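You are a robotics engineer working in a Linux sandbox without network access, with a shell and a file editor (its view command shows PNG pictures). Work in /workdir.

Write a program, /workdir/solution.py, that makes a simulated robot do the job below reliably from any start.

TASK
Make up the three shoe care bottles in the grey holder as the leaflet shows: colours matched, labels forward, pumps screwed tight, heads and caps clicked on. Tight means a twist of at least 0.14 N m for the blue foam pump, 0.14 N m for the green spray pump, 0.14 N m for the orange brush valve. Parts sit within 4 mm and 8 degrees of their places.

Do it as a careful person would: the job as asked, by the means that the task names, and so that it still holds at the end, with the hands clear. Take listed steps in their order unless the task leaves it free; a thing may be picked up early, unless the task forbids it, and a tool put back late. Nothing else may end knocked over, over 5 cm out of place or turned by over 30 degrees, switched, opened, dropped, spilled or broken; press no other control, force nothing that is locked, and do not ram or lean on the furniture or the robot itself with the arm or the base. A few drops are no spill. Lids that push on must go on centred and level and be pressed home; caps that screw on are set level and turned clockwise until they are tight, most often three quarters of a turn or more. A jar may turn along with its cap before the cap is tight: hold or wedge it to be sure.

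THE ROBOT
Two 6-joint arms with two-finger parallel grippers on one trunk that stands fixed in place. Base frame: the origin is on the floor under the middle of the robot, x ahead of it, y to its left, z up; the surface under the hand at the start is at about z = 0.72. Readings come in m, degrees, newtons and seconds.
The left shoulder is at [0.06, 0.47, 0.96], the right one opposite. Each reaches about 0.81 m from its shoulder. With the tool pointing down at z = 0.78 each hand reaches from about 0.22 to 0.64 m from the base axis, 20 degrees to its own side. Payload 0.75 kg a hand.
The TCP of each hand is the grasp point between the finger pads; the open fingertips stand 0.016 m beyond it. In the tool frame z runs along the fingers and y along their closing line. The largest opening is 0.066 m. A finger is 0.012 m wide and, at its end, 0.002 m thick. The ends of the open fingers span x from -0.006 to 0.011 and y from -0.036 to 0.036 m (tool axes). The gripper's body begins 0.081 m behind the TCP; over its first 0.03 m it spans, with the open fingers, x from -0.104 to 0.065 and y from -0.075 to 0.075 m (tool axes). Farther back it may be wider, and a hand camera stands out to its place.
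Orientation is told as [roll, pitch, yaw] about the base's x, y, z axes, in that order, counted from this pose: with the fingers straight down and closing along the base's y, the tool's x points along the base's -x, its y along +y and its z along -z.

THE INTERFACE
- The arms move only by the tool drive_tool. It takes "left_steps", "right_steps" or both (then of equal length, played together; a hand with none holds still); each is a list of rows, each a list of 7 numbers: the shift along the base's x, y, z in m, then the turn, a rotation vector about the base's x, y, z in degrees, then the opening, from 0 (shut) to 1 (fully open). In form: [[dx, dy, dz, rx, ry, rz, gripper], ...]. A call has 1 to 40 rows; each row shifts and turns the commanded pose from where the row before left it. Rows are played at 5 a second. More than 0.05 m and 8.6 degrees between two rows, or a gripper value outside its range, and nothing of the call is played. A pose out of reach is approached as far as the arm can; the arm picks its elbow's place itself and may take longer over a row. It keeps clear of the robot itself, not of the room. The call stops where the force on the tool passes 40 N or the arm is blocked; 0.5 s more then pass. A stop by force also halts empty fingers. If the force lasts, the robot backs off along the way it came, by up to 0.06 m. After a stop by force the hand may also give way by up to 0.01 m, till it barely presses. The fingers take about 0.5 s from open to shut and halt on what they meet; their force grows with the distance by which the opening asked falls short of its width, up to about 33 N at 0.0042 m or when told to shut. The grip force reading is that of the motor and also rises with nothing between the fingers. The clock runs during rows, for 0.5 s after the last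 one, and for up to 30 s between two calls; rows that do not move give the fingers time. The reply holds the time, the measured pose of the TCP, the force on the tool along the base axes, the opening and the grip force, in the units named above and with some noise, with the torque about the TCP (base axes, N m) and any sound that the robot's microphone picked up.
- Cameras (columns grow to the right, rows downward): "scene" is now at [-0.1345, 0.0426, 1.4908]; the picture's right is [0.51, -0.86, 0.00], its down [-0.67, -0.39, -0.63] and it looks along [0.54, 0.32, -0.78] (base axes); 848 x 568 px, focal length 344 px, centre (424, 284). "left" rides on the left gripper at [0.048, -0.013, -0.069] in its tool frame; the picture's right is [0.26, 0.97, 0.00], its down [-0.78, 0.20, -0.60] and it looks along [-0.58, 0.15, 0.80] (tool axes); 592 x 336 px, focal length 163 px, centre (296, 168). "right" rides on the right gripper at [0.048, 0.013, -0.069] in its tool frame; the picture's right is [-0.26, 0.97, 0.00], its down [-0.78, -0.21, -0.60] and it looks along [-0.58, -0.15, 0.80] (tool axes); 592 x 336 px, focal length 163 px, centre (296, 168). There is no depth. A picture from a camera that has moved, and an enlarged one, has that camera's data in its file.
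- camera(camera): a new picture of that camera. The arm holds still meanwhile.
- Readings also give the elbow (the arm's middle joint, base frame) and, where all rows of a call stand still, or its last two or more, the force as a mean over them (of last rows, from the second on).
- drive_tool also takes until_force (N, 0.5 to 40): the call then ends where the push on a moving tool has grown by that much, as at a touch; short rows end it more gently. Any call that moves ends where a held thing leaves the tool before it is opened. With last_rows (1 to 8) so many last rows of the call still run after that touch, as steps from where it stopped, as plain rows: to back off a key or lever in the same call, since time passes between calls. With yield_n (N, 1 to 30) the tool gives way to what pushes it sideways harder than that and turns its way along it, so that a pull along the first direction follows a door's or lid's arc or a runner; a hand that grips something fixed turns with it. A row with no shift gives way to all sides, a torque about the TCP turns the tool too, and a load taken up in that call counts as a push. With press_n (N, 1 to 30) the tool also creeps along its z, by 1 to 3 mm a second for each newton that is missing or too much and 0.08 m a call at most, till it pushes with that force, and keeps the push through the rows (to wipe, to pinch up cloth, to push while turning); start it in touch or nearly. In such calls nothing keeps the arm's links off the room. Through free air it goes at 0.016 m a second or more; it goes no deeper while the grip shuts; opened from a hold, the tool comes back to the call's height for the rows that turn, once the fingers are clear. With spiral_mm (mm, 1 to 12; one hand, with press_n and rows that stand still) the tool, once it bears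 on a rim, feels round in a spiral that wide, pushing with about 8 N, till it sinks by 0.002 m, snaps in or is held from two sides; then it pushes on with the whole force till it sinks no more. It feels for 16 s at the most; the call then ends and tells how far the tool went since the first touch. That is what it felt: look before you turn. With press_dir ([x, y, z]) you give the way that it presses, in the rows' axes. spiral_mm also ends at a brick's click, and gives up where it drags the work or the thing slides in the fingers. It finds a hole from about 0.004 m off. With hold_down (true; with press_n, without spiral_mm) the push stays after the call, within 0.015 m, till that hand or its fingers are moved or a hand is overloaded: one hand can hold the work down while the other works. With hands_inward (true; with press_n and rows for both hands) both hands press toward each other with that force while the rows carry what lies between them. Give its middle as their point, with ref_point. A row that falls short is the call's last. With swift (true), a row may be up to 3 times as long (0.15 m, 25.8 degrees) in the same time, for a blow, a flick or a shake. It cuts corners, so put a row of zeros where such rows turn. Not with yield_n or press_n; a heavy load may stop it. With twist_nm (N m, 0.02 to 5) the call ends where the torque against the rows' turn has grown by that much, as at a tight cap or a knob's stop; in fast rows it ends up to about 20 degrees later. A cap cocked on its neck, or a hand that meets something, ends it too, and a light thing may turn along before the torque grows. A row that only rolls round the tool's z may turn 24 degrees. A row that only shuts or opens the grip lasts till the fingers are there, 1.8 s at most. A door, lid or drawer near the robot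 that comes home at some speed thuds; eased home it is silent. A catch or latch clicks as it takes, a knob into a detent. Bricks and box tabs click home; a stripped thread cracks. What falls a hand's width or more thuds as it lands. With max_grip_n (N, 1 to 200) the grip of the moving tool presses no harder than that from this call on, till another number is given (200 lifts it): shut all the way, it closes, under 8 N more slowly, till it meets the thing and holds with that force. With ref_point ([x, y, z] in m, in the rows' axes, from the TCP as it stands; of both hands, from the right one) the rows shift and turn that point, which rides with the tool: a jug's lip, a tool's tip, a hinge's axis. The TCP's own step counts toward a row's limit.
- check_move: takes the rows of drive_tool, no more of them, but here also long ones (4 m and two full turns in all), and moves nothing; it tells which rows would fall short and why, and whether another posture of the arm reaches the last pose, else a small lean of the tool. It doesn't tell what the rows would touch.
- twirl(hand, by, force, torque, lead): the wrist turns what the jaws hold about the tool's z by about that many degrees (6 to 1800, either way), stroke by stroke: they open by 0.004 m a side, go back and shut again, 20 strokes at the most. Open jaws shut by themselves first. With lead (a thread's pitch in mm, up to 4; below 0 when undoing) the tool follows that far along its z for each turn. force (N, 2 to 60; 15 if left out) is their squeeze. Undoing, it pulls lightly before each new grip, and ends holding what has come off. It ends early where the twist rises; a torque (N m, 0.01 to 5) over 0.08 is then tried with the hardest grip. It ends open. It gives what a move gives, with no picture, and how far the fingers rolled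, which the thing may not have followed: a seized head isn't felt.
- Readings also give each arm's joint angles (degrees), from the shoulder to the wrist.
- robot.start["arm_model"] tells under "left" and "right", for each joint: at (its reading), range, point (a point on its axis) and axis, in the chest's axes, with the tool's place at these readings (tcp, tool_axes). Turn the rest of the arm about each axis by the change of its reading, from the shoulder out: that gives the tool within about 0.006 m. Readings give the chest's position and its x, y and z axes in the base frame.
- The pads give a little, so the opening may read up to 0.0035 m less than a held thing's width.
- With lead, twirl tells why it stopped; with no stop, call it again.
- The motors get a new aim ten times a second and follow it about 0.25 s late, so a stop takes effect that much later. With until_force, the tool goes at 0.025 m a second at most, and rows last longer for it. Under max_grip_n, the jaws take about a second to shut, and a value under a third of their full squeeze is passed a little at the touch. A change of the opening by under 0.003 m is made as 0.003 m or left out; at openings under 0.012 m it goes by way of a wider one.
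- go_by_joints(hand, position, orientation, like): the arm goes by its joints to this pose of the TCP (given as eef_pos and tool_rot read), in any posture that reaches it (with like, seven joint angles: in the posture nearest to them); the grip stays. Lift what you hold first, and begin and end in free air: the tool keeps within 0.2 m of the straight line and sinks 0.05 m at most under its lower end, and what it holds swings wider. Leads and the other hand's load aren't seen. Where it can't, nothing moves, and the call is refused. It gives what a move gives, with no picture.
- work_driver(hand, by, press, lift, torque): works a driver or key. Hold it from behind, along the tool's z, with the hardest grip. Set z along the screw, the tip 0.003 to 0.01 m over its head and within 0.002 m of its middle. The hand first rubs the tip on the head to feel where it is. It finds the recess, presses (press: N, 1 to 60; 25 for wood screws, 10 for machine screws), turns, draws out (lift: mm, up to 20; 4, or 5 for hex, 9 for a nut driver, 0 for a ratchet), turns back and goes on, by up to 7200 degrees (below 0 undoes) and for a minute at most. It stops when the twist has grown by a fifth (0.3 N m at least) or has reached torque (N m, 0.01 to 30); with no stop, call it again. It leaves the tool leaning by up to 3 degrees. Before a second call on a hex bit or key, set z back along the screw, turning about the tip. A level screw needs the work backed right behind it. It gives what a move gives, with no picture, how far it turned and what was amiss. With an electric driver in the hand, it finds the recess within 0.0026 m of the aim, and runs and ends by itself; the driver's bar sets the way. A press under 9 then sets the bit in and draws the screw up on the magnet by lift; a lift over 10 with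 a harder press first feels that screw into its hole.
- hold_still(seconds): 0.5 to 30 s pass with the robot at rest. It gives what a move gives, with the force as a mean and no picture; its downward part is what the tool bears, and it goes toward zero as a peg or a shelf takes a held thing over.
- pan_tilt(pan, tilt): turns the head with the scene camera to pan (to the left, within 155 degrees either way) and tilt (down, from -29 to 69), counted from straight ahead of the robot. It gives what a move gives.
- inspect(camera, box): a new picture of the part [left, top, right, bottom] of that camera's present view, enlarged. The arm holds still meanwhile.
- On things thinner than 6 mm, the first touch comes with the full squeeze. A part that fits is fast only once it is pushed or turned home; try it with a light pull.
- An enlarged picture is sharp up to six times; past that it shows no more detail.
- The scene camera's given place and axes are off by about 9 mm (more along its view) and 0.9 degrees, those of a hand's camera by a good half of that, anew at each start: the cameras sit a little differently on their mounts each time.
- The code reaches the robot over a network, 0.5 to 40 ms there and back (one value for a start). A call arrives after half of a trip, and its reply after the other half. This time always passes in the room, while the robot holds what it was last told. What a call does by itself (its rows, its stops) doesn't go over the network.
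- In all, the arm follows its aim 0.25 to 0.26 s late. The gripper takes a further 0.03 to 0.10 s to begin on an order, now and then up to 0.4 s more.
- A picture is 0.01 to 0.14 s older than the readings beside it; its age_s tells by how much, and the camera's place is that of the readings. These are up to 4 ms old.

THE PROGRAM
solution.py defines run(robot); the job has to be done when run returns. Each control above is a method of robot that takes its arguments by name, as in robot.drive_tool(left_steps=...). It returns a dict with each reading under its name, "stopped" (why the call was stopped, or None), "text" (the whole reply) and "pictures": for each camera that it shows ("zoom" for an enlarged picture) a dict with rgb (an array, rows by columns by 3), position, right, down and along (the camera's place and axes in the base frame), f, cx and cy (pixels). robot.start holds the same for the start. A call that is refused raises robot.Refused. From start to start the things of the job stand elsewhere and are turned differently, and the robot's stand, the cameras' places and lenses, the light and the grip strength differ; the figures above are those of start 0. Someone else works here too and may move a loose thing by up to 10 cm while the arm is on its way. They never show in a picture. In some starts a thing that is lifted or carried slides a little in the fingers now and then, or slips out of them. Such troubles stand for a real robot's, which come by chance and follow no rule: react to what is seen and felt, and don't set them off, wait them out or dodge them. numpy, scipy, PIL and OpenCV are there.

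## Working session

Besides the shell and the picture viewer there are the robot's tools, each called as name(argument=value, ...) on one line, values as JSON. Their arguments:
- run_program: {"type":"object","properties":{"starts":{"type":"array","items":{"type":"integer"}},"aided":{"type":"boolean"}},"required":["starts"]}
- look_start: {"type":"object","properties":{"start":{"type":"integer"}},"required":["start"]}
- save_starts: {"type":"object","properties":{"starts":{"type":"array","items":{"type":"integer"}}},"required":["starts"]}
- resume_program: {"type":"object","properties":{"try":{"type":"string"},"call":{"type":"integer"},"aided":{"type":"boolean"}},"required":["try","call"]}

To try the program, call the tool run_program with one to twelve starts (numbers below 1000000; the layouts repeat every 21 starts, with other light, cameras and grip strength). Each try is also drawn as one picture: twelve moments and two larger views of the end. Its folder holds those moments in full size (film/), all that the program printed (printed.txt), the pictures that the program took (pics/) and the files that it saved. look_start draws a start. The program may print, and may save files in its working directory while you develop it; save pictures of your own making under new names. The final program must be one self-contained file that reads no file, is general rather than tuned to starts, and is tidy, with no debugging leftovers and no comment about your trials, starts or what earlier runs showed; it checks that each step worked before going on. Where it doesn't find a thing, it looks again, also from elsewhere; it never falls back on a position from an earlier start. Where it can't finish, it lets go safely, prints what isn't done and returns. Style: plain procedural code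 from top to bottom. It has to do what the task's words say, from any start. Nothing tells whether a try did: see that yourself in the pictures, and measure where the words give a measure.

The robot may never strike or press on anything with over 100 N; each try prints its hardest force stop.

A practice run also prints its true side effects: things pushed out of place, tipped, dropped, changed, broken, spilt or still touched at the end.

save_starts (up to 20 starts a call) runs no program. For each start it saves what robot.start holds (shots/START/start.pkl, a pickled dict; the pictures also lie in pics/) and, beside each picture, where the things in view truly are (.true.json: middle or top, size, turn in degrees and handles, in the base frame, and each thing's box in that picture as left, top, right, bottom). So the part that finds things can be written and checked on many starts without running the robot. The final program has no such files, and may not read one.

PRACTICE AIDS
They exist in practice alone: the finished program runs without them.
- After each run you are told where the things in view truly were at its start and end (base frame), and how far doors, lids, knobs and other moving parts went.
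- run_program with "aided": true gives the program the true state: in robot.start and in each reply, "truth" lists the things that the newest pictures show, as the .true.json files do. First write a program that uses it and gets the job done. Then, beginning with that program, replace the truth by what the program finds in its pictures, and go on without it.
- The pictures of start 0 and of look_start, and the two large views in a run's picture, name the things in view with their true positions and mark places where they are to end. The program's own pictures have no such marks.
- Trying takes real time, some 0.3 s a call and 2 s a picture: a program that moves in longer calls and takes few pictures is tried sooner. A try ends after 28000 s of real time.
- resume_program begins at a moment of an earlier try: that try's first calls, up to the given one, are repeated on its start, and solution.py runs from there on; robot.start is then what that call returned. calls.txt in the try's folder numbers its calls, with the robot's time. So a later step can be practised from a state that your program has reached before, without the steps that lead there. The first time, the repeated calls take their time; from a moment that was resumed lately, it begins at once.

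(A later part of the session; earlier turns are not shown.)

```bash
cd /workdir && cat src/h_handle.py src/i_job.py
```

```text
# ---------------------------------------------------------------- watching

def watch_places(cell, worker, part, points, tools):
    """Joint angles at which the idle hand's camera sees the points from the side, clear of the working hand at these poses."""
    arm, count, draw = other_arm(cell, worker), 8000, cell.random.uniform
    bearing, dip, distance = draw(-np.pi, np.pi, count), draw(5 * DEG, 55 * DEG, count), draw(0.2, 0.55, count)
    axes = about(2, bearing) @ about(1, np.pi / 2 + dip)
    askew = about(2, draw(-np.pi, np.pi, count)) @ about(0, draw(-0.45, 0.3, count)) @ about(1, draw(-0.3, 0.3, count))
    cameras = frame(points.mean(0) - axes[..., 2] * distance[:, None], axes @ askew)
    posts = cameras @ inverse(true_mount(arm))
    q = joints_to_reach(arm, posts)
    own = heading(points.mean(0) - (worker.tool @ true_mount(worker))[:3, 3])
    worth = (0.25 + np.abs(np.sin(bearing - own))) * np.cos(dip) / (0.25 + distance) * (1 - 0.06 * np.abs(q - arm.q).max(1))
    usable = np.flatnonzero((posture_room(arm, q) > 6 * DEG) & (posts[:, 2, 3] > 0.84) & (posts[:, 2, 2] < 0.1))
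    order = usable[np.argsort(-worth[usable])][:300]
    hand = hand_shape(worker.side, FULL_OPENING, 30)
    keep_off = obstacles(cell) + limb_bodies(worker) + [Record(pose=tool, solids=hand) for tool in [worker.tool, *tools]]
    screens = obstacles(cell, part, parent_of(cell, part)) + [hand_body(worker)] + limb_bodies(worker)
    options = []
    for k in order[hand_clearance(arm, posts[order], FULL_OPENING, keep_off, 0.8) > 0.9 * FAR][::3][:50]:
        lens = Record(**{**vars(arm.lens), "pose": cameras[k], "screens": [finger_body(posts[k], FULL_OPENING)]})
        options.append((worth[k] * clear_sight(lens, points, screens).mean() ** 2, k))
    log("watch", len(usable), *[np.array([w, int(bearing[k] / DEG), int(dip[k] / DEG), distance[k]]) for w, k in sorted(options)[::-1][:2]], "own", int(own / DEG))  #DBG
    return [q[k] for _, k in sorted(options)[::-1][:6]]


def post_watcher(cell, worker, part, points, tool):
    """Brings the idle hand to where it can watch the points while the other works its way to a pose and back."""
    arm = other_arm(cell, worker)
    for goal in watch_places(cell, worker, part, points, [tool, tool @ frame((0, 0, -BACK_OFF))]):
        if plan_path(cell, arm, goal, FULL_OPENING, persist=False) is not None:
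            travel(cell, arm, goal, FULL_OPENING, alone=False)
            refine(cell, [take_view(cell, arm)])
            return


def look_at(cell, part, worker, points=None):
    """Fits a part anew, seen from the working hand and from each other camera that has it in sight.

    Given points, the working hand's view too is enlarged, round them and the part. Returns whether
    the part shows where it is now thought to be.
    """
    shell = carry(part.pose, hull_points(part)[::3])
    framed = shell if points is None else np.vstack([points, shell])
    framed = framed.mean(0) + 1.25 * (framed - framed.mean(0))
    views = [take_view(cell, worker, None if points is None else framed)]
    for arm in (other_arm(cell, worker), None):
        near = arm is None or np.linalg.norm(arm.tool[:3, 3] - core(part)) < 0.6
        if near and clear_sight(lens_now(cell, arm), shell, obstacles(cell, part)).mean() > 0.25:
            views.append(take_view(cell, arm, framed))
    return refine(cell, views, [part]) and (part.share > 0.45 or part.expected < 20)


# ---------------------------------------------------------------- taking and putting down

def tool_for(arm, pose, like=None):
    """The tool pose that gives the load this pose; a round load is turned to keep the tool like another pose."""
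    turns = np.arange(0, 360, 360 if arm.load.kind == "bottle" else 0.25) * DEG
    tools = pose @ frame(axes=about(2, turns)) @ inverse(arm.in_hand)
    return tools[np.einsum("nij,ij->n", tools[:, :3, :3], (arm.tool if like is None else like)[:3, :3]).argmax()]


def way_room(cell, arm, part, tools, opening):
    """How far the hand keeps from everything but the part at these poses; below 0 if it cannot reach them."""
    if posture_room(arm, joints_to_reach(arm, tools)).min() < 0:
        return -1.0
    return hand_clearance(arm, tools, opening, obstacles(cell, part), TABLE_Z - 3 * MM, 0.15).min()


def best_opening(cell, arm, part, tools, width):
    """The opening that shares the room best between a part and what stands round it."""
    openings = np.minimum(width + np.arange(4, 21, 1.5) * MM, FULL_OPENING)
    rooms = np.array([(way_room(cell, arm, part, tools, opening),
                       1.5 * hand_clearance(arm, tools, opening, [part], 0, 0).min() - 1 * MM) for opening in openings])
    return openings[np.exp(-rooms.clip(-0.02) / (2 * MM)).sum(1).argmin()]


def check_approach(cell, plan, tools_at, opening, room):
    """Looks at the part that the hand is coming for, and makes sure that the plan still holds."""
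    part = plan.part
    if not look_at(cell, part, plan.arm):
        part.pose = None
        raise Trouble(f"the {part.name} is not where it was")
    now = way_room(cell, plan.arm, part, tools_at(np.arange(4) * 0.015), opening)
    log("room", round(room / MM, 1), round(now / MM, 1), "opening", round(opening / MM, 1))  #DBG
    if now < min(room - (1 + part.troubles) * MM, 1.5 * MM):
        raise Trouble(f"there is less room round the {part.name} than it seemed")


def take(cell, plan):
    """Takes a part as planned, and lifts it free."""
    arm, part = plan.arm, plan.part

    def tools_at(back):
        return part.pose @ plan.hold @ frame(np.multiply.outer(back, plan.way))

    opening = best_opening(cell, arm, part, tools_at(np.arange(4) * 0.015), plan.width)
    room = way_room(cell, arm, part, tools_at(np.arange(4) * 0.015), opening)
    travel(cell, arm, joints_to_reach(arm, tools_at(BACK_OFF)), opening)
    if not flat_on_table(part):
        post_watcher(cell, arm, part, carry(part.pose, hull_points(part)[::5]), tools_at(0))
    check_approach(cell, plan, tools_at, opening, room)
    way_back = tools_at(BACK_OFF)
    near = (22 * MM - carry(inverse(plan.hold), part.skin)[:, 2].min()).clip(0.015, 0.05)
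    try:
        move_straight(cell, arm, tools_at(near))
        check_approach(cell, plan, tools_at, opening, room)
        settle(cell, arm, tools_at(near), PAD, 1.2 * MM, 3)
        stopped = move_straight(cell, arm, tools_at(0), 0.007, free=False)
        settle(cell, arm, tools_at(0), PAD, 0.9 * MM, 0 if stopped else 3, free=False)
        log("at grip", tw(twist_between(tools_at(0), arm.tool)))  #DBG
        part.failed.append(tools_at(0))
        if np.linalg.norm(carry(arm.tool, PAD) - carry(tools_at(0), PAD)) > 3.5 * MM:
            raise Trouble(f"the fingers met something at the {part.name}")
        set_opening(cell, arm, 0, max_grip_n=200)
        if not max(plan.width - 5 * MM, 0.5 * MM) < arm.width < plan.width + 2.5 * MM:
            set_opening(cell, arm, opening)
            raise Trouble(f"the fingers missed the {part.name}")
    except Trouble:
        move_straight(cell, arm, way_back, free=False)
        raise
    lift = max(lift_for(part, obstacles(cell, part)), 0.04) * UP if plan.lift is None else plan.lift
    arm.load, arm.in_hand, arm.grip_width = part, gripped(part, inverse(arm.tool) @ part.pose), arm.width
    stopped = move_straight(cell, arm, shifted(arm.tool, lift), free=False)
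    look_at(cell, part, arm)
    log("in hand", tw(twist_between(inverse(plan.hold), arm.in_hand)), part.share, part.expected)  #DBG
    compare(cell, "lifted", [part])  #DBG
    if stopped:
        raise Trouble(f"the {part.name} did not come free")
    part.failed.clear()


def hover(cell, arm, pose, height, like, points):
    """Carries the load to a height above a pose, with the other hand watching it and the points there."""
    part = arm.load
    travel(cell, arm, joints_to_reach(arm, tool_for(arm, shifted(pose, height * UP), like)))
    post_watcher(cell, arm, part, points, tool_for(arm, pose))
    seen = look_at(cell, part, arm, points)
    compare(cell, "hover", [part])  #DBG
    return seen


def let_go(cell, arm):
    """Lets the arm's push go, opens the fingers and draws the hand back."""
    part = arm.load
    push_down(cell, arm, arm.q, 0)
    opening = best_opening(cell, arm, part, arm.tool @ frame(np.outer(np.arange(4) * 0.015, -UP)), arm.width + 1.5 * MM)
    arm.load = None
    set_opening(cell, arm, opening)
    move_straight(cell, arm, arm.tool @ frame((0, 0, -BACK_OFF)), free=False)


def push_down(cell, arm, q, force):
    """Aims the joints beyond the angles q by as much as makes the load bear straight down with a force."""
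    chain = links(arm, q)
    torques = joint_loads(chain, carry(chain.tool, arm.in_hand[:3, 3]), -force * UP)
    middle, band = dead_band(arm, q)
    aim = middle + torques / STIFFNESS + band * np.clip(torques / 0.3, -1, 1)
    return play(cell, arm, np.array([(arm.aim + aim) / 2, aim, aim, aim]))


def come_to_rest(part):
    """The pose in which a part settles when it is let go on the table."""
    axis = part.pose[:3, 2]
    level = swing(axis, axis * (UP if abs(axis[2]) > 0.7 else (1, 1, 0)))
    pose = motion(np.r_[0, 0, 0, turn_vector(level)], core(part)) @ part.pose
    return shifted(pose, (TABLE_Z - carry(pose, hull_points(part))[:, 2].min()) * UP)


def put_down(cell, plan):
    """Sets the load down on the table."""
    arm, part = plan.arm, plan.arm.load
    hover(cell, arm, plan.pose, 0.03, plan.tool, carry(plan.pose, hull_points(part)[::5]))
    move_straight(cell, arm, tool_for(arm, shifted(plan.pose, 10 * MM * UP)))
    look_at(cell, part, arm, carry(plan.pose, hull_points(part)[::5]))
    move_straight(cell, arm, tool_for(arm, shifted(plan.pose, -2.5 * MM * UP)), 0.005, free=False)
    log("put down", tw(twist_between(plan.pose, part.pose))[:3], round(angle_between(plan.pose[:3, 2], part.pose[:3, 2]) / DEG, 1))  #DBG
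    let_go(cell, arm)
    part.pose = come_to_rest(part)
    if not look_at(cell, part, arm):
        part.pose, part.upset = None, True
    compare(cell, "put", [part])  #DBG


# ---------------------------------------------------------------- fitting parts
# The stages on each kind's way to its seat, in mm above it: the height at which it is lined up, how
# closely, the place on its axis that counts, the height to which it is lowered, and the one that it must pass.
STAGES = dict(bottle=[(37, 0.7, 0, 26, 29.5), (26, None, 0, -3, 2)], pump=[(84, 2.5, -64, 68, 73), (16, 0.9, 0, 2, 8.5)],
              head=[(15, 0.7, 0, 3, 8)], cap=[(36, 1.8, 0, 13, 16.5), (11.5, 0.8, 0, -1, 3.5)])
MOUTH = dict(bottle=(21, 33, 46), pump=(18, -3, 21), head=(18, -28, 22), cap=(18, -8, 42))
PITCH = 3 * MM
COLLAR = GRIP_PLACES["pump"][0][1] * MM


def mouth_of(cell, part):
    """Points round the place where a part meets its seat."""
    half, low, high = MOUTH[part.kind]
    return carry(seat_of(cell, part), corners((0, 0, (low + high) / 2), (half, half, (high - low) / 2)) * MM)


def off_seat(cell, part, end=0.0):
    """How far a place on a part's axis is beside and above its place on the seat, and how far the part leans."""
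    local = inverse(seat_of(cell, part)) @ part.pose
    miss = carry(local, end * UP) - end * UP
    return Record(beside=np.hypot(*miss[:2]), above=miss[2], lean=angle_between(local[:3, 2], UP))


def line_up(cell, arm, above, within, end):
    """Brings the load to a height above its seat, with a place on its axis plumb over it. Returns whether it could."""
    part = arm.load
    for attempt in range(6):
        goal = tool_for(arm, seat_of(cell, part, above))
        if way_room(cell, arm, part, np.array([goal, tool_for(arm, seat_of(cell, part))]), arm.width) < -1 * MM:
            return False
        miss = twist_between(arm.tool, goal)
        if np.linalg.norm(miss[:3]) > 4 * MM or np.linalg.norm(miss[3:]) > 2 * DEG:
            move_straight(cell, arm, goal, 0.007)
        settle(cell, arm, goal, carry(arm.in_hand, end * UP), 0.85 * within)
        seen, off = look_at(cell, part, arm, mouth_of(cell, part)), off_seat(cell, part, end)
        log("line up", round(off.beside / MM, 2), round(off.above / MM, 1), round(off.lean / DEG, 2), seen)  #DBG
        if seen and off.beside < within * (1 + 0.15 * attempt) and off.lean < (1.8 + 0.2 * attempt) * DEG:
            return True
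    return False


def lower_into_seat(cell, arm):
    """Takes the load through its stages. Returns whether it went all the way."""
    part = arm.load
    for above, within, end, down_to, past in STAGES[part.kind]:
        if within and not line_up(cell, arm, above * MM, within * MM, end * MM):
            return False
        compare(cell, "lined", [part])  #DBG
        move_straight(cell, arm, tool_for(arm, seat_of(cell, part, down_to * MM)), 0.004, free=False)
        seen, off = look_at(cell, part, arm, mouth_of(cell, part)), off_seat(cell, part)
        log("lowered", down_to, round(off.beside / MM, 2), round(off.above / MM, 1), round(off.lean / DEG, 2), seen)  #DBG
        if not seen or off.above > past * MM or off.lean > 7 * DEG:
            return False
    return True


def press_home(cell, arm):
    """Pushes a head or a cap down, harder and harder, till it is heard to snap on."""
    part = arm.load
    for force in (4, 6, 8, 10, 12, 14, 16, 18):
        if not cell.snapped:
            level = seat_of(cell, part, np.clip(off_seat(cell, part).above, 0, 8 * MM))
            push_down(cell, arm, joints_to_reach(arm, tool_for(arm, level)), force)
            log("press", force, round(off_seat(cell, part).beside / MM, 2), round(off_seat(cell, part).above / MM, 1), cell.snapped)  #DBG
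    return cell.snapped


def plan_stroke(cell, pump):
    """The arm, and its holds on the collar 4 degrees apart, for the best clockwise stroke."""
    bodies, best = obstacles(cell, pump, parent_of(cell, pump)), Record(merit=0)
    headings = -np.arange(0, 720, 4) * DEG
    for arm, lean in itertools.product(cell.arms, np.array([0, 10, -10, 15, -15, 20, -20, 25, -25, 30, -30, 35, 40, 50]) * DEG):
        holds = tool_pose(11 * MM * UP, headings, lean) @ frame(-PAD)
        tools = frame(pump.pose[:3, 3]) @ holds
        q = joints_to_reach(arm, np.stack([tools, tools @ frame((0, 0, -BACK_OFF))]))
        good = (posture_room(arm, q).min(0) > 4 * DEG) & np.r_[True, np.abs(np.diff(q[0], axis=0)).max(1) < 9 * DEG]
        if good.sum() * 4 > best.merit:
            good[good] = hand_clearance(arm, tools[good], COLLAR + 10 * MM, bodies) > 4 * MM
        run = max(np.split(np.arange(len(good)), np.flatnonzero(~good)), key=len)[1:]
        run = run[max(len(run) - 46, 0) // 2:][:46]
        merit = 4 * len(run) * np.cos(lean) ** 4
        if merit > best.merit:
            best = Record(merit=merit, arm=arm, holds=holds[run])
    if best.merit < 15:
        raise Trouble(f"there is no room to turn the {pump.name}")
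    return best


def wring(cell, arm, pump, path):
    """Turns on step by step, and tells whether the collar resists with well over the twist that is asked."""
    twists = []
    for q in path:
        play(cell, arm, np.tile(led_aims(arm, q[None])[0], (3, 1)))
        twists.append((arm.torque + np.cross(arm.tool[:3, 3] - core(pump), arm.force))[2])
        if np.sum(np.array(twists) > 0.24) > 1:
            break
    log("wring", np.array(twists))  #DBG
    return np.sum(np.array(twists) > 0.19) > 1


def screw_tight(cell, pump):
    """Turns a pump that rests on its bottle, stroke by stroke, till it is down and tight."""
    stroke = plan_stroke(cell, pump)
    arm, resisted, turned = stroke.arm, False, 0.0
    log("STROKE", arm.name, len(stroke.holds) * 4, round(stroke.merit))  #DBG
    start = frame(pump.pose[:3, 3]) @ stroke.holds[0] @ frame((0, 0, -BACK_OFF))
    travel(cell, arm, joints_to_reach(arm, start), COLLAR + 10 * MM)
    look_at(cell, pump, arm)
    rest = np.clip(off_seat(cell, pump).above, 0, 2 * PITCH)
    move_straight(cell, arm, frame(seat_of(cell, pump, rest)[:3, 3]) @ stroke.holds[0], free=False)
    for _ in range(30):
        pump.pose = seat_of(cell, pump, max(rest - PITCH * turned / 360, 0))
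        tools = frame(pump.pose[:3, 3]) @ stroke.holds
        settle(cell, arm, tools[0], PAD, 1 * MM, 4, free=False)
        set_opening(cell, arm, 0, max_grip_n=28)
        gripping = abs(arm.width - COLLAR) < 4 * MM
        path = joints_to_reach(arm, shifted(tools, np.outer(np.linspace(0, -1.2 * MM, len(tools)), UP)))
        doubt = gripping and (resisted or turned > 800)
        tight = doubt and wring(cell, arm, pump, path[1:7])
        if gripping and not tight:
            aims = led_aims(arm, path[min(7 if doubt else 1, len(path) - 1):])[0]
            resisted = play(cell, arm, np.vstack([aims, aims[-1], aims[-1]]), twist_nm=0.2) is not None
        reached = np.abs(path - arm.q).sum(1).argmin()
        turned += 4 * reached
        log("stroke", 4 * reached, turned, resisted, tight, round(arm.width / MM, 1))  #DBG
        set_opening(cell, arm, COLLAR + 10 * MM)
        if tight or not gripping or turned > 1500:
            break
        follow(cell, arm, joints_to_reach(arm, np.vstack([tools[reached::-2], tools[:1]])), free=False)
    move_straight(cell, arm, arm.tool @ frame((0, 0, -BACK_OFF)), free=False)
    seen = look_at(cell, pump, arm, mouth_of(cell, pump))
    log("screwed", seen, round(off_seat(cell, pump).above / MM, 1))  #DBG
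    compare(cell, "screwed", [pump])  #DBG
    if not (tight and seen and off_seat(cell, pump).above < 2.5 * MM):
        raise Trouble(f"the {pump.name} did not screw down tight")


def fit_part(cell, plan):
    """Puts the load on its seat, presses it on if it snaps, lets go and looks whether it sits."""
    arm, part = plan.arm, plan.part
    hover(cell, arm, seat_of(cell, part), RISE[part.kind], plan.tool, mouth_of(cell, part))
    checkpoint(cell, "hover " + part.name)  #DBG
    cell.snapped = False
    for attempt in itertools.count():
        if lower_into_seat(cell, arm) and (part.kind in KINDS[:2] or press_home(cell, arm)):
            break
        move_straight(cell, arm, shifted(arm.tool, max(RISE[part.kind] - off_seat(cell, part).above, 0.005) * UP), free=False)
        if not look_at(cell, part, arm, mouth_of(cell, part)) or attempt == 3:
            raise Trouble(f"the {part.name} would not go home")
    let_go(cell, arm)
    part.pose = seat_of(cell, part, 2 * PITCH * (part.kind == "pump"))
    seen, off = look_at(cell, part, arm, mouth_of(cell, part)), off_seat(cell, part)
    log("SEATED", part.name, seen, round(part.share, 2), round(off.beside / MM, 2), round(off.above / MM, 1), round(off.lean / DEG, 2))  #DBG
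    compare(cell, "placed", [part])  #DBG
    if not seen or off.beside > 3 * MM or off.lean > 5 * DEG or off.above > (9 if part.kind == "pump" else 3) * MM:
        raise Trouble(f"the {part.name} does not sit right")
    part.fitted, part.on_thread = part.kind != "pump", part.kind == "pump"


# ---------------------------------------------------------------- the job

def set_aside(cell, arm):
    """Puts what a hand still holds down at a free spot."""
    plan = plan_set_down(cell, arm.load, arm, arm.in_hand, arm.width + 1.5 * MM)
    if not np.isfinite(plan.cost):
        raise Trouble(f"there is no place for the {arm.load.name}")
    put_down(cell, plan)


def retire_both(cell):
    """Takes both arms out of the way, the higher hand first unless the other is in its way."""
    first, second = sorted(cell.arms, key=lambda arm: -arm.tool[2, 3])
    if plan_path(cell, first, rest_joints(first), first.opening, persist=False) is None:
        first, second = second, first
    retire(cell, first)
    retire(cell, second)


def front_label_shows(cell, bottle, views):
    """False if the views show the front of a bottle in the holder to be bare."""
    seen, white = sum(label_evidence(bottle, view, obstacles(cell, bottle)) for view in views)[0]
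    log("front label", bottle.name, seen, white)  #DBG
    return seen < 8 or white > 0.3 * seen


def take_stock(cell):
    """Frees the hands and looks the bench over; finds anew whatever is not where it was."""
    for arm in cell.arms:
        if arm.load is not None:
            set_aside(cell, arm)
    retire_both(cell)
    for part in cell.parts:
        part.pose = seat_of(cell, part) if part.fitted else part.pose
    views = bench_views(cell)
    if not refine(cell, views):
        raise Trouble("the bench could not be made out")
    for part in cell.parts:
        if part.pose is None or (part.expected > 20 and part.share < 0.3):
            print(f"Looking for the {part.name} again.")
            part.pose, part.fitted, part.on_thread, part.labelled = None, False, False, False
        elif part.kind == "bottle" and part.fitted and not front_label_shows(cell, part, views):
            part.fitted = part.labelled = False
    search_for(cell, cell.parts, views)
    read_labels(cell, views)
    compare(cell, "stock")  #DBG


def make_move(cell):
    """Screws on the pump that waits for it, or else moves the next part."""
    pump = next((part for part in cell.parts if part.on_thread and not part.fitted), None)
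    plan = None if pump else next_move(cell)
    part = pump or plan.part
    try:
        if pump:
            screw_tight(cell, pump)
            pump.fitted = True
        else:
            log("PLAN", part.name, plan.arm.name, "cost %.1f" % plan.cost, "final" if plan.final else "relay", "pinch" * (plan.lift is not None), "w", plan.width / MM, "lean", round(np.arccos(-(part.pose @ plan.hold)[2, 2]) / DEG), round(np.arccos(-plan.tool[2, 2]) / DEG), "t", cell.reply["time"])  #DBG
            take(cell, plan)
            (fit_part if plan.final else put_down)(cell, plan)
    except Trouble:
        part.troubles += 1
        raise


def work(cell):
    """Makes move after move, taking stock in between, till all is done or nothing helps."""
    setbacks = 0
    for _ in range(70):
        try:
            take_stock(cell)
            checkpoint(cell, "stock")  #DBG
            if all(part.fitted for part in cell.parts):
                return
            make_move(cell)
            setbacks = 0
        except Trouble as trouble:
            print(f"Setback: {trouble}.")
            log("TROUBLE", trouble)  #DBG
            setbacks += 1
            if setbacks > 7:
                return


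def wind_up(cell):
    """Lowers what is still held till it stands, lets go, and takes the arms away."""
    for arm in cell.arms:
        if arm.load is not None:
            drop = carry(arm.load.pose, arm.load.skin)[:, 2].min() - TABLE_Z
            move_straight(cell, arm, shifted(arm.tool, -(drop + 2 * MM) * UP), free=False, until_force=12)
            let_go(cell, arm)
    retire_both(cell)


def run(robot):
    cell = make_cell(robot)
    for stage in ((survey, work), (wind_up,)):
        try:
            for step in stage:
                step(cell)
        except (Trouble, robot.Refused) as trouble:
            print(f"Stopped: {trouble}.")
    undone = [part.name for part in cell.parts if not part.fitted]
    print("Not done: " + ", ".join(undone) + "." if undone else "All three bottles are made up.")
    log("END", undone, cell.reply["time"])  #DBG
```

```bash
cd /workdir && cat src/b_shapes.py src/c_vision.py
```

```text
# ---------------------------------------------------------------- shapes
# A shape is a few convex solids and flat marks. Its tone tells how each shows in a picture.
# Sizes are in mm; z runs up a part's axis, and labels face -x.

def ring(z, radius, count=40):
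    angles = np.arange(count) * 2 * np.pi / count
    return np.c_[radius * np.cos(angles), radius * np.sin(angles), np.full(count, z)]


def solid(points, tone=None, coarse=None):
    points = np.asarray(points, float) * MM
    hull = ConvexHull(points if coarse is None else np.asarray(coarse, float) * MM)
    middle = (points.max(0) + points.min(0)) / 2
    return Record(points=points, tone=tone, planes=np.unique(hull.equations.round(6), axis=0),
                  middle=middle, radius=np.linalg.norm(points - middle, axis=1).max())


def drum(z0, z1, radius, tone=None, bevel=0.4, radius0=None):
    """A cylinder or cone round the z axis, with its upper rim bevelled."""
    radius0 = radius0 or radius
    rings = [ring(z0, radius0), ring(z1 - bevel, radius), ring(z1, radius - bevel)]
    return solid(np.vstack(rings), tone, np.vstack([ring(z0, radius0, 16), ring(z1, radius, 16)]))


def block(low, high, tone=None):
    corners = np.array(list(itertools.product(*zip(low, high))), float)
    edges = [corners + (corners[::-1] - corners) * (np.arange(3) == axis) * part
             for axis in range(3) for part in (0, 0.2, 0.4)]
    return solid(np.vstack(edges), tone, corners)


def rounded_square(z, half, rounding, count=24):
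    points = ring(z, rounding, count) @ about(2, np.pi / count)
    return points + np.sign(points) * (half - rounding, half - rounding, 0)


def mark(points, normal, tone):
    return Record(points=np.asarray(points, float) * MM, normal=np.array(normal, float), tone=tone)


def panel(x, y0, y1, z0, z1, tone):
    return mark([(x, y0, z0), (x, y1, z0), (x, y1, z1), (x, y0, z1)], (-1, 0, 0), tone)


def square_mark(x, y, half_x, half_y, z, tone):
    return mark([(x + a * half_x, y + b * half_y, z) for a, b in ((1, 1), (1, -1), (-1, -1), (-1, 1))], UP, tone)


def shape_of(kind, colour=None):
    """The solids and marks of a thing. A pump's origin is in the mouth of its collar, the others' at their foot."""
    if kind == "bottle":
        rings = [rounded_square(z, half, 4.7) for z, half in ((0, 19.4), (1.5, 20.9), (85.6, 20.9), (87, 19.5))]
        coarse = [rounded_square(z, 21, 4, 8) for z in (0, 87)]
        return ([solid(np.vstack(rings), colour, np.vstack(coarse)), drum(87, 101.7, 11.7, colour, 1.0)],
                [mark(ring(101.7, 9.5), UP, "dark")])
    if kind == "pump":
        valve = np.vstack([ring(2, 6.4), ring(-14.3, 6.4), ring(-20.2, 3.0)])
        return [drum(0, 18.1, 17.6, colour, 0.8), drum(16, 26, 14, colour, 0.8), drum(24, 39.8, 3, "white"),
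                solid(valve, "white", valve[::4]), drum(-64, -18, 2.2, "white")], []
    if kind == "head":
        bristles = [drum(12.5, 22, 9)] if colour == "orange" else []
        return [drum(0, 12.5 if bristles else 17.9, 10.3, colour, 1.5)] + bristles, [mark(ring(0, 3.4), -UP, "dark")]
    if kind == "cap":
        return [drum(0, 40, 17.2, colour, 1.5)], [mark(ring(0, 14.8), -UP, "dark")]
    if kind == "holder":
        labels = [panel(-35.8, y - 31.3, y + 31.3, 10, 30.8, name) for name, y in zip(COLOURS, (75, 0, -75))]
        pockets = [square_mark(0, y, 21.65, 21.65, 37.5, "dark") for y in (75, 0, -75)]
        return [block((-35.8, -114.8, 0), (36, 114.8, 39), "dark"), block((-12, -135, 0), (12, 135, 7))], labels + pockets
    holes = [mark(ring(74, 7.3) + (x, 0, 0), UP, "dark") for x in (-68, 0, 68)]
    return ([block((-100, -22, 0), (100, 22, 74.8)), block((-100, -30, 0), (100, 30, 3))],
            holes + [square_mark(0, 0, 100, 22, 74.8, "light")])


def thing(kind, colour=None, pose=None, solids=None):
    solids, marks = shape_of(kind, colour) if solids is None else (solids, [])
    return Record(kind=kind, colour=colour, name=f"{colour} {kind}" if colour else kind,
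                  solids=solids, marks=marks, pose=pose, fitted=False)


def corners(centre, half):
    return centre + np.array(list(itertools.product((-1, 1), repeat=3))) * half


def swollen(points, margin, tone=None):
    points = np.vstack([corners(point, margin) for point in np.asarray(points, float)])
    return solid(points[ConvexHull(points).vertices], tone)


def finger_shape(width, margin=0.0):
    """Both fingers in the tool's axes: the tapered ends, which can be fitted, and the rest."""
    sections = [(16.5, -1.75, 8.2, 1.5), (-19.5, -14.7, 15, 18.1), (-33, -20.5, 21, 24.5), (-45, -26, 28, 27), (-70, -20, 20, 27)]
    solids = []
    for side in (-1, 1):
        points = [(x, side * (width / MM / 2 + y), z) for z, low, high, outer in sections
                  for x in (low, high) for y in (0.1 * (16 - z), outer)]
        solids += [swollen(points[:8], margin, None if margin else "dark"), swollen(points[4:], margin)]
    return solids


def hand_shape(side, width, margin=0.0):
    """The fingers, their rail, the motor, the two cameras and the wrist, in the tool's axes."""
    rail = np.vstack([corners((0, 0, -83), (20, 76, 13)), corners((0, 0, -93), (30, 35, 4))])
    motor = np.vstack([corners((-13, 0, -113), (26, 23, 18)), corners((-32, 0, -90), (7, 15, 8))])
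    far_camera = [(x, y, z) for x, z in ((-103, -94), (-111, -117), (-74, -134), (-39, -130), (-39, -112)) for y in (-22, 22)]
    near_camera = np.vstack([corners((53.5, -14.5 * side, -79.5), half) for half in ((11, 9, 4), (5, 10, 11))]
                            + [corners((22, -10 * side, -83), (2, 5, 4))])
    wrist = np.vstack([ring(z, radius, 8) for z, radius in ((-131, 25), (-180, 39), (-235, 39))])
    return finger_shape(width, margin) + [swollen(points, margin) for points in (rail, motor, far_camera, near_camera, wrist)]

# ---------------------------------------------------------------- pictures and fitting

TONES = COLOURS + ("dark", "light", "white")
LEAST_STEP = np.array([0.07, 0.07, 0.07, 0.10, 0.08, 0.08])


def tone_maps(rgb):
    """For each tone, how strongly each pixel shows it, with the colour cast taken out."""
    image = cv2.GaussianBlur(rgb.astype(np.float32) / 255, (0, 0), 0.7)
    sample = image[::4, ::4].reshape(-1, 3)
    top, low = sample.max(1), sample.min(1)
    greys = sample[(top > 0.25) & (top < 0.97) & (top - low < 0.25 * top)]
    if len(greys) > 200:
        cast = np.median(greys / greys.mean(1, keepdims=True), axis=0) / (1.025, 1.01, 0.965)
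        image = image / cast.astype(np.float32)
    red, green, blue = cv2.split(image)
    top = cv2.GaussianBlur(np.maximum(np.maximum(red, green), blue), (0, 0), 5) + 0.06
    least = np.minimum(np.minimum(red, green), blue)
    light = (red + green + blue) / 3 / top
    maps = [np.minimum(blue - green, 0.67 * (blue - red)) / top,
            np.minimum(green - red, green - blue) / top,
            np.minimum(red - green, 2 * (green - blue) + 0.3 * (red - green)) / top]
    return [np.maximum(m, 0) for m in maps] + [-light, light, least / top]


def lens_of(picture):
    """A picture's camera, with its pose as read: x to the right, y down, z along the view."""
    u, _, vt = np.linalg.svd(np.c_[picture["right"], picture["down"], picture["along"]])
    return Record(pose=frame(picture["position"], u @ vt), f=picture["f"], screens=[],
                  centre=np.array([picture["cx"], picture["cy"]]) - 0.5, size=np.array(np.shape(picture["rgb"])[1::-1]))


def make_view(picture):
    view = lens_of(picture)
    view.maps = tone_maps(np.asarray(picture["rgb"]))
    view.rgb = np.asarray(picture["rgb"])  #DBG
    return view


def project(view, points):
    local = carry(inverse(view.pose), points)
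    depth = local[..., 2]
    return view.centre + view.f * local[..., :2] / np.maximum(depth, 1e-3)[..., None], depth


def rays(view, pixels):
    """Directions through the pixels, one unit long along the view."""
    flat = (np.asarray(pixels, float) - view.centre) / view.f
    return np.concatenate([flat, np.ones(flat.shape[:-1] + (1,))], -1) @ view.pose[:3, :3].T


def on_level(view, pixels, z):
    ray = rays(view, pixels)
    return view.pose[:3, 3] + ray * ((z - view.pose[2, 3]) / np.minimum(ray[..., 2], -1e-6))[..., None]


def in_picture(view, pixels, border=2):
    return np.all((pixels >= border) & (pixels < view.size - border), axis=-1)


def read_map(image, pixels):
    flat = pixels.reshape(-1, 2).astype(np.float32)
    padded = np.zeros((-(-len(flat) // 1024) * 1024 or 1024, 2), np.float32)
    padded[:len(flat)] = flat
    values = cv2.remap(image, padded.reshape(-1, 1024, 2), None, cv2.INTER_LINEAR, borderMode=cv2.BORDER_REPLICATE)
    return values.ravel()[:len(flat)].reshape(pixels.shape[:-1])


def ray_depths(origin, directions, body, piece):
    """Where each ray enters a solid; infinity if it misses."""
    into = inverse(body.pose)
    start, local = carry(into, origin), directions @ into[:3, :3].T
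    depths = np.full(len(local), np.inf)
    offset = piece.middle - start
    near = np.flatnonzero(np.sum(np.cross(unit(local), offset) ** 2, axis=1) < piece.radius ** 2)
    if len(near):
        rate = local[near] @ piece.planes[:, :3].T
        cross = -(piece.planes[:, :3] @ start + piece.planes[:, 3]) / np.where(rate == 0, 1e-12, rate)
        enter = np.where(rate < 0, cross, -np.inf).max(1)
        leave = np.where(rate >= 0, cross, np.inf).min(1)
        hit = (enter < leave) & (leave > 0)
        depths[near[hit]] = enter[hit]
    return depths


def outline(view, points, count):
    """Samples round the outline of a convex set of points: places, pixels, outward normals."""
    pixels, depth = project(view, points)
    keep = depth > 0.012
    points, pixels, depth = points[keep], pixels[keep], depth[keep]
    if len(points) < 3 or np.any(pixels.max(0) < 0) or np.any(pixels.min(0) > view.size):
        return None
    a = cv2.convexHull(pixels.astype(np.float32), returnPoints=False).ravel()
    b = np.roll(a, -1)
    sides = pixels[b] - pixels[a]
    lengths = np.linalg.norm(sides, axis=1) + 1e-9
    ends = np.cumsum(lengths)
    step = np.clip(ends[-1] / count, 2.0, 12.0)
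    along = np.arange(step / 2, ends[-1], step)
    k = np.searchsorted(ends, along)
    part = 1 - (ends[k] - along) / lengths[k]
    a, b = a[k], b[k]
    share = part * depth[a] / (part * depth[a] + (1 - part) * depth[b])
    places = points[a] + share[:, None] * (points[b] - points[a])
    normals = sides[k][:, ::-1] * (1, -1) / lengths[k, None]
    spots = pixels[a] + part[:, None] * sides[k]
    keep = in_picture(view, spots, 4)
    return (places[keep], spots[keep], normals[keep]) if keep.any() else None


def visible_edges(view, bodies, others):
    """The bodies' edges that should show in the view, given everything that can hide them."""
    eye = view.pose[:3, 3]
    found, pieces = [], []
    for index, body in enumerate(bodies):
        facing = [m for m in body.marks
                  if unit(carry(inverse(body.pose), eye) - m.points.mean(0)) @ m.normal > 0.2]
        for piece in [s for s in body.solids if s.tone] + facing:
            samples = outline(view, carry(body.pose, piece.points), 70)
            if samples is not None:
                tags = (index, TONES.index(piece.tone), len(pieces), hasattr(piece, "normal"))
                found.append(np.c_[samples[0], samples[1], samples[2], np.tile(tags, (len(samples[0]), 1))])
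                pieces.append(piece)
    table = np.vstack(found) if found else np.zeros((0, 11))
    owner, tone, source, flat = table[:, 7:].T.astype(int)
    pixels, normals = table[:, 3:5], table[:, 5:7]
    depth = np.tile(project(view, table[:, :3])[1], 2)
    probes = rays(view, np.vstack([pixels + 2.5 * normals, pixels - 1.5 * normals]))
    hidden = np.zeros(len(probes), bool)
    behind, behind_tone = np.full(len(probes), np.inf), np.full(len(probes), -1)
    numbers = {piece: k for k, piece in enumerate(pieces)}
    for body in bodies + [b for b in others + view.screens if b not in bodies]:
        own_mark = np.tile((flat == 1) & np.array([b is body for b in bodies])[owner], 2)
        for piece in body.solids:
            hits = ray_depths(eye, probes, body, piece)
            hits[(np.tile(source, 2) == numbers.get(piece, -1)) | own_mark] = np.inf
            hidden |= hits < depth - 0.3 * MM
            nearer = hits < behind
            behind[nearer], behind_tone[nearer] = hits[nearer], TONES.index(piece.tone) if piece.tone else -1
    count = len(table)
    keep = ~hidden[:count] & ~hidden[count:] & (behind_tone[:count] != tone)
    visible_edges.pieces = [pieces[k] for k in source[keep]]  #DBG
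    return Record(places=table[keep, :3], normals=normals[keep], owner=owner[keep], tone=tone[keep])


def edge_steps(view, tone, inner, outer):
    """How well the pairs of pixels look like the two sides of an edge of each tone, from 0 up."""
    steps = np.zeros(inner.shape[:-1], np.float32)
    for k in np.unique(tone):
        inside, outside = read_map(view.maps[k], inner[tone == k]), read_map(view.maps[k], outer[tone == k])
        step = (inside - outside) / LEAST_STEP[k]
        steps[tone == k] = step * (outside < 0.8 * inside) if k < len(COLOURS) else step
    return np.maximum(steps, 0)


def match_edges(view, pixels, normals, tone, reach):
    """For each expected edge, how far along its normal the picture shows it (nan: not at all)."""
    reach = np.maximum(reach, 2.5)[:, None]
    offsets = np.linspace(-1, 1, 33) * reach
    gap = np.maximum(1.25, reach / 10)
    line = pixels[:, None] + offsets[..., None] * normals[:, None]
    across, along = (gap * normals)[:, None], (normals[:, ::-1] * (1, -1))[:, None]
    steps = sum(edge_steps(view, tone, line - across + s * along, line + across + s * along) for s in (-0.7, 0.7)) / 2
    before, here, after = steps[:, :-2], steps[:, 1:-1], steps[:, 2:]
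    peaks = (here >= before) & (here > after) & (here > 0.5) & in_picture(view, line[:, 1:-1])
    merit = peaks * np.minimum(here, 3) ** 0.7 * np.exp(-(offsets[:, 1:-1] / reach) ** 2)
    rows, best = np.arange(len(pixels)), merit.argmax(1)
    a, b, c = before[rows, best], here[rows, best], after[rows, best]
    found = offsets[rows, best + 1] + (a - c) / np.minimum(a - 2 * b + c, -1e-6) * reach[:, 0] / 32
    return np.where(merit[rows, best] > 0, found, np.nan)


def likely(shift_mm, turn_deg, axes=np.eye(3)):
    """The covariance of a motion, from how far along and about each axis it is likely to go."""
    both = np.kron(np.eye(2), axes)
    sigma = np.r_[np.broadcast_to(shift_mm, 3) * MM, np.broadcast_to(turn_deg, 3) * DEG] + 1e-6
    return both * sigma ** 2 @ both.T


def mover(members, pivot, spread):
    """Views or bodies that may move as one."""
    return Record(members=members, pivot=np.array(pivot, float), twist=np.zeros(6), spread=spread)


def edge_residuals(view, bodies, others, reach_mm):
    edges = visible_edges(view, bodies, others)
    edges.pixels, edges.depth = project(view, edges.places)
    edges.scale = view.f * MM / np.maximum(edges.depth, 0.05)
    edges.miss = match_edges(view, edges.pixels, edges.normals, edges.tone, reach_mm * edges.scale)
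    return edges


def fit(views, bodies, others, movers, reaches):
    """Moves the movers till the bodies' edges lie on those in the views.

    Each mover is left with its twist and the covariance that remains. Returns, per body, how many
    edge samples should show and how many do.
    """
    starts = {member: member.pose for mv in movers for member in mv.members}
    prior = np.zeros((6 * len(movers),) * 2)
    for k, mv in enumerate(movers):
        prior[6 * k:6 * k + 6, 6 * k:6 * k + 6] = np.linalg.inv(mv.spread)
    twist, normal = np.ravel([mv.twist for mv in movers]), prior

    def apply_twists():
        for member, pose in starts.items():
            member.pose = pose
        for k, mv in enumerate(movers):
            mv.twist = twist[6 * k:6 * k + 6]
            for member in mv.members:
                member.pose = motion(mv.twist, mv.pivot) @ member.pose

    apply_twists()
    for reach in reaches:
        rows, misses, noise, gate = [], [], [], []
        for view in views:
            edges = edge_residuals(view, bodies, others, reach)
            seen = ~np.isnan(edges.miss)
            flat = np.sum(edges.normals * (edges.pixels - view.centre), axis=1) / view.f
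            pull = np.c_[edges.normals, -flat] @ view.pose[:3, :3].T * (view.f / edges.depth)[:, None]
            jacobian = np.zeros((len(pull), len(prior)))
            for k, mv in enumerate(movers):
                moves = np.array([body in mv.members for body in bodies], float)[edges.owner]
                moves -= view in mv.members
                lever = edges.places - mv.pivot - mv.twist[:3]
                jacobian[:, 6 * k:6 * k + 6] = np.c_[pull, np.cross(lever, pull)] * moves[:, None]
            rows.append(jacobian[seen])
            misses.append(edges.miss[seen])
            noise.append((np.hypot(1.0, 0.5 * edges.scale) * np.where(edges.tone < 3, 1, 1.6))[seen])
            gate.append(np.maximum(0.7, 0.3 * reach * edges.scale)[seen])
        rows, misses, noise, gate = map(np.concatenate, (rows, misses, noise, gate))
        step = np.zeros(len(prior))
        for widen in (3, 2, 1.4, 1, 1):
            weight = 1 / (1 + ((misses - rows @ step) / (gate * widen)) ** 2) ** 2 / np.maximum(noise, gate) ** 2
            normal = prior + rows.T * weight @ rows
            step = np.linalg.solve(normal, rows.T * weight @ misses - prior @ twist)
        twist += step
        apply_twists()
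    expected, agreed = np.zeros(len(bodies)), np.zeros(len(bodies))
    for view in views:
        edges = edge_residuals(view, bodies, others, 1.5)
        good = np.abs(np.nan_to_num(edges.miss, nan=99)) < np.maximum(1.25, 0.8 * edges.scale)
        expected += np.bincount(edges.owner, minlength=len(bodies))
        agreed += np.bincount(edges.owner[good], minlength=len(bodies))
    for k, mv in enumerate(movers):
        mv.remains = np.linalg.inv(normal)[6 * k:6 * k + 6, 6 * k:6 * k + 6]
    return Record(expected=expected, agreed=agreed, share=agreed / np.maximum(expected, 1))


def motion_scores(view, edges, motions, blur):
    """Scores each of the motions by how well the moved edges lie on the picture's, within a blur in pixels."""
    if not len(edges.places):
        return np.zeros(len(motions))
    pick = slice(None, None, len(edges.places) // 250 + 1)
    pixels = project(view, carry(motions, edges.places[pick]))[0].swapaxes(0, 1)
    across = blur * edges.normals[pick, None]
    steps = edge_steps(view, edges.tone[pick], pixels - across, pixels + across)
    return np.mean(np.minimum(steps, np.where(edges.tone[pick] < 3, 3, 2)[:, None]) * in_picture(view, pixels), axis=0)


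def search(views, bodies, others, spread, pivot, reach_mm):
    """The motion, within a spread, that best lays the bodies on the pictures."""
    draws, twist = np.random.default_rng(0).normal(size=(2000, 6)) @ np.linalg.cholesky(spread).T, np.zeros(6)
    sights = [(view, visible_edges(view, bodies, others)) for view in views]
    for scale, share in ((1.3, 1), (0.45, 0.7), (0.15, 0.4)):
        twists, scores = twist + scale * draws, np.zeros(len(draws))
        axes = Rotation.from_rotvec(twists[:, 3:]).as_matrix()
        motions = frame(pivot + twists[:, :3] - axes @ pivot, axes)
        for view, edges in sights:
            if len(edges.places):
                blur = share * reach_mm * MM * view.f / np.median(project(view, edges.places)[1])
                scores += len(edges.places) * motion_scores(view, edges, motions, max(blur, 1.5))
        twist = twists[scores.argmax()] if scores.any() else twist
    return twist


def clear_sight(view, points, bodies):
    """Which of the points the camera sees, with none of the bodies in the way."""
    pixels, depth = project(view, points)
    seen = in_picture(view, pixels, 4) & (depth > 0.03)
    eye = view.pose[:3, 3]
    for body in bodies + view.screens:
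        for piece in body.solids:
            seen[seen] = ray_depths(eye, points[seen] - eye, body, piece) > 0.995
    return seen
```

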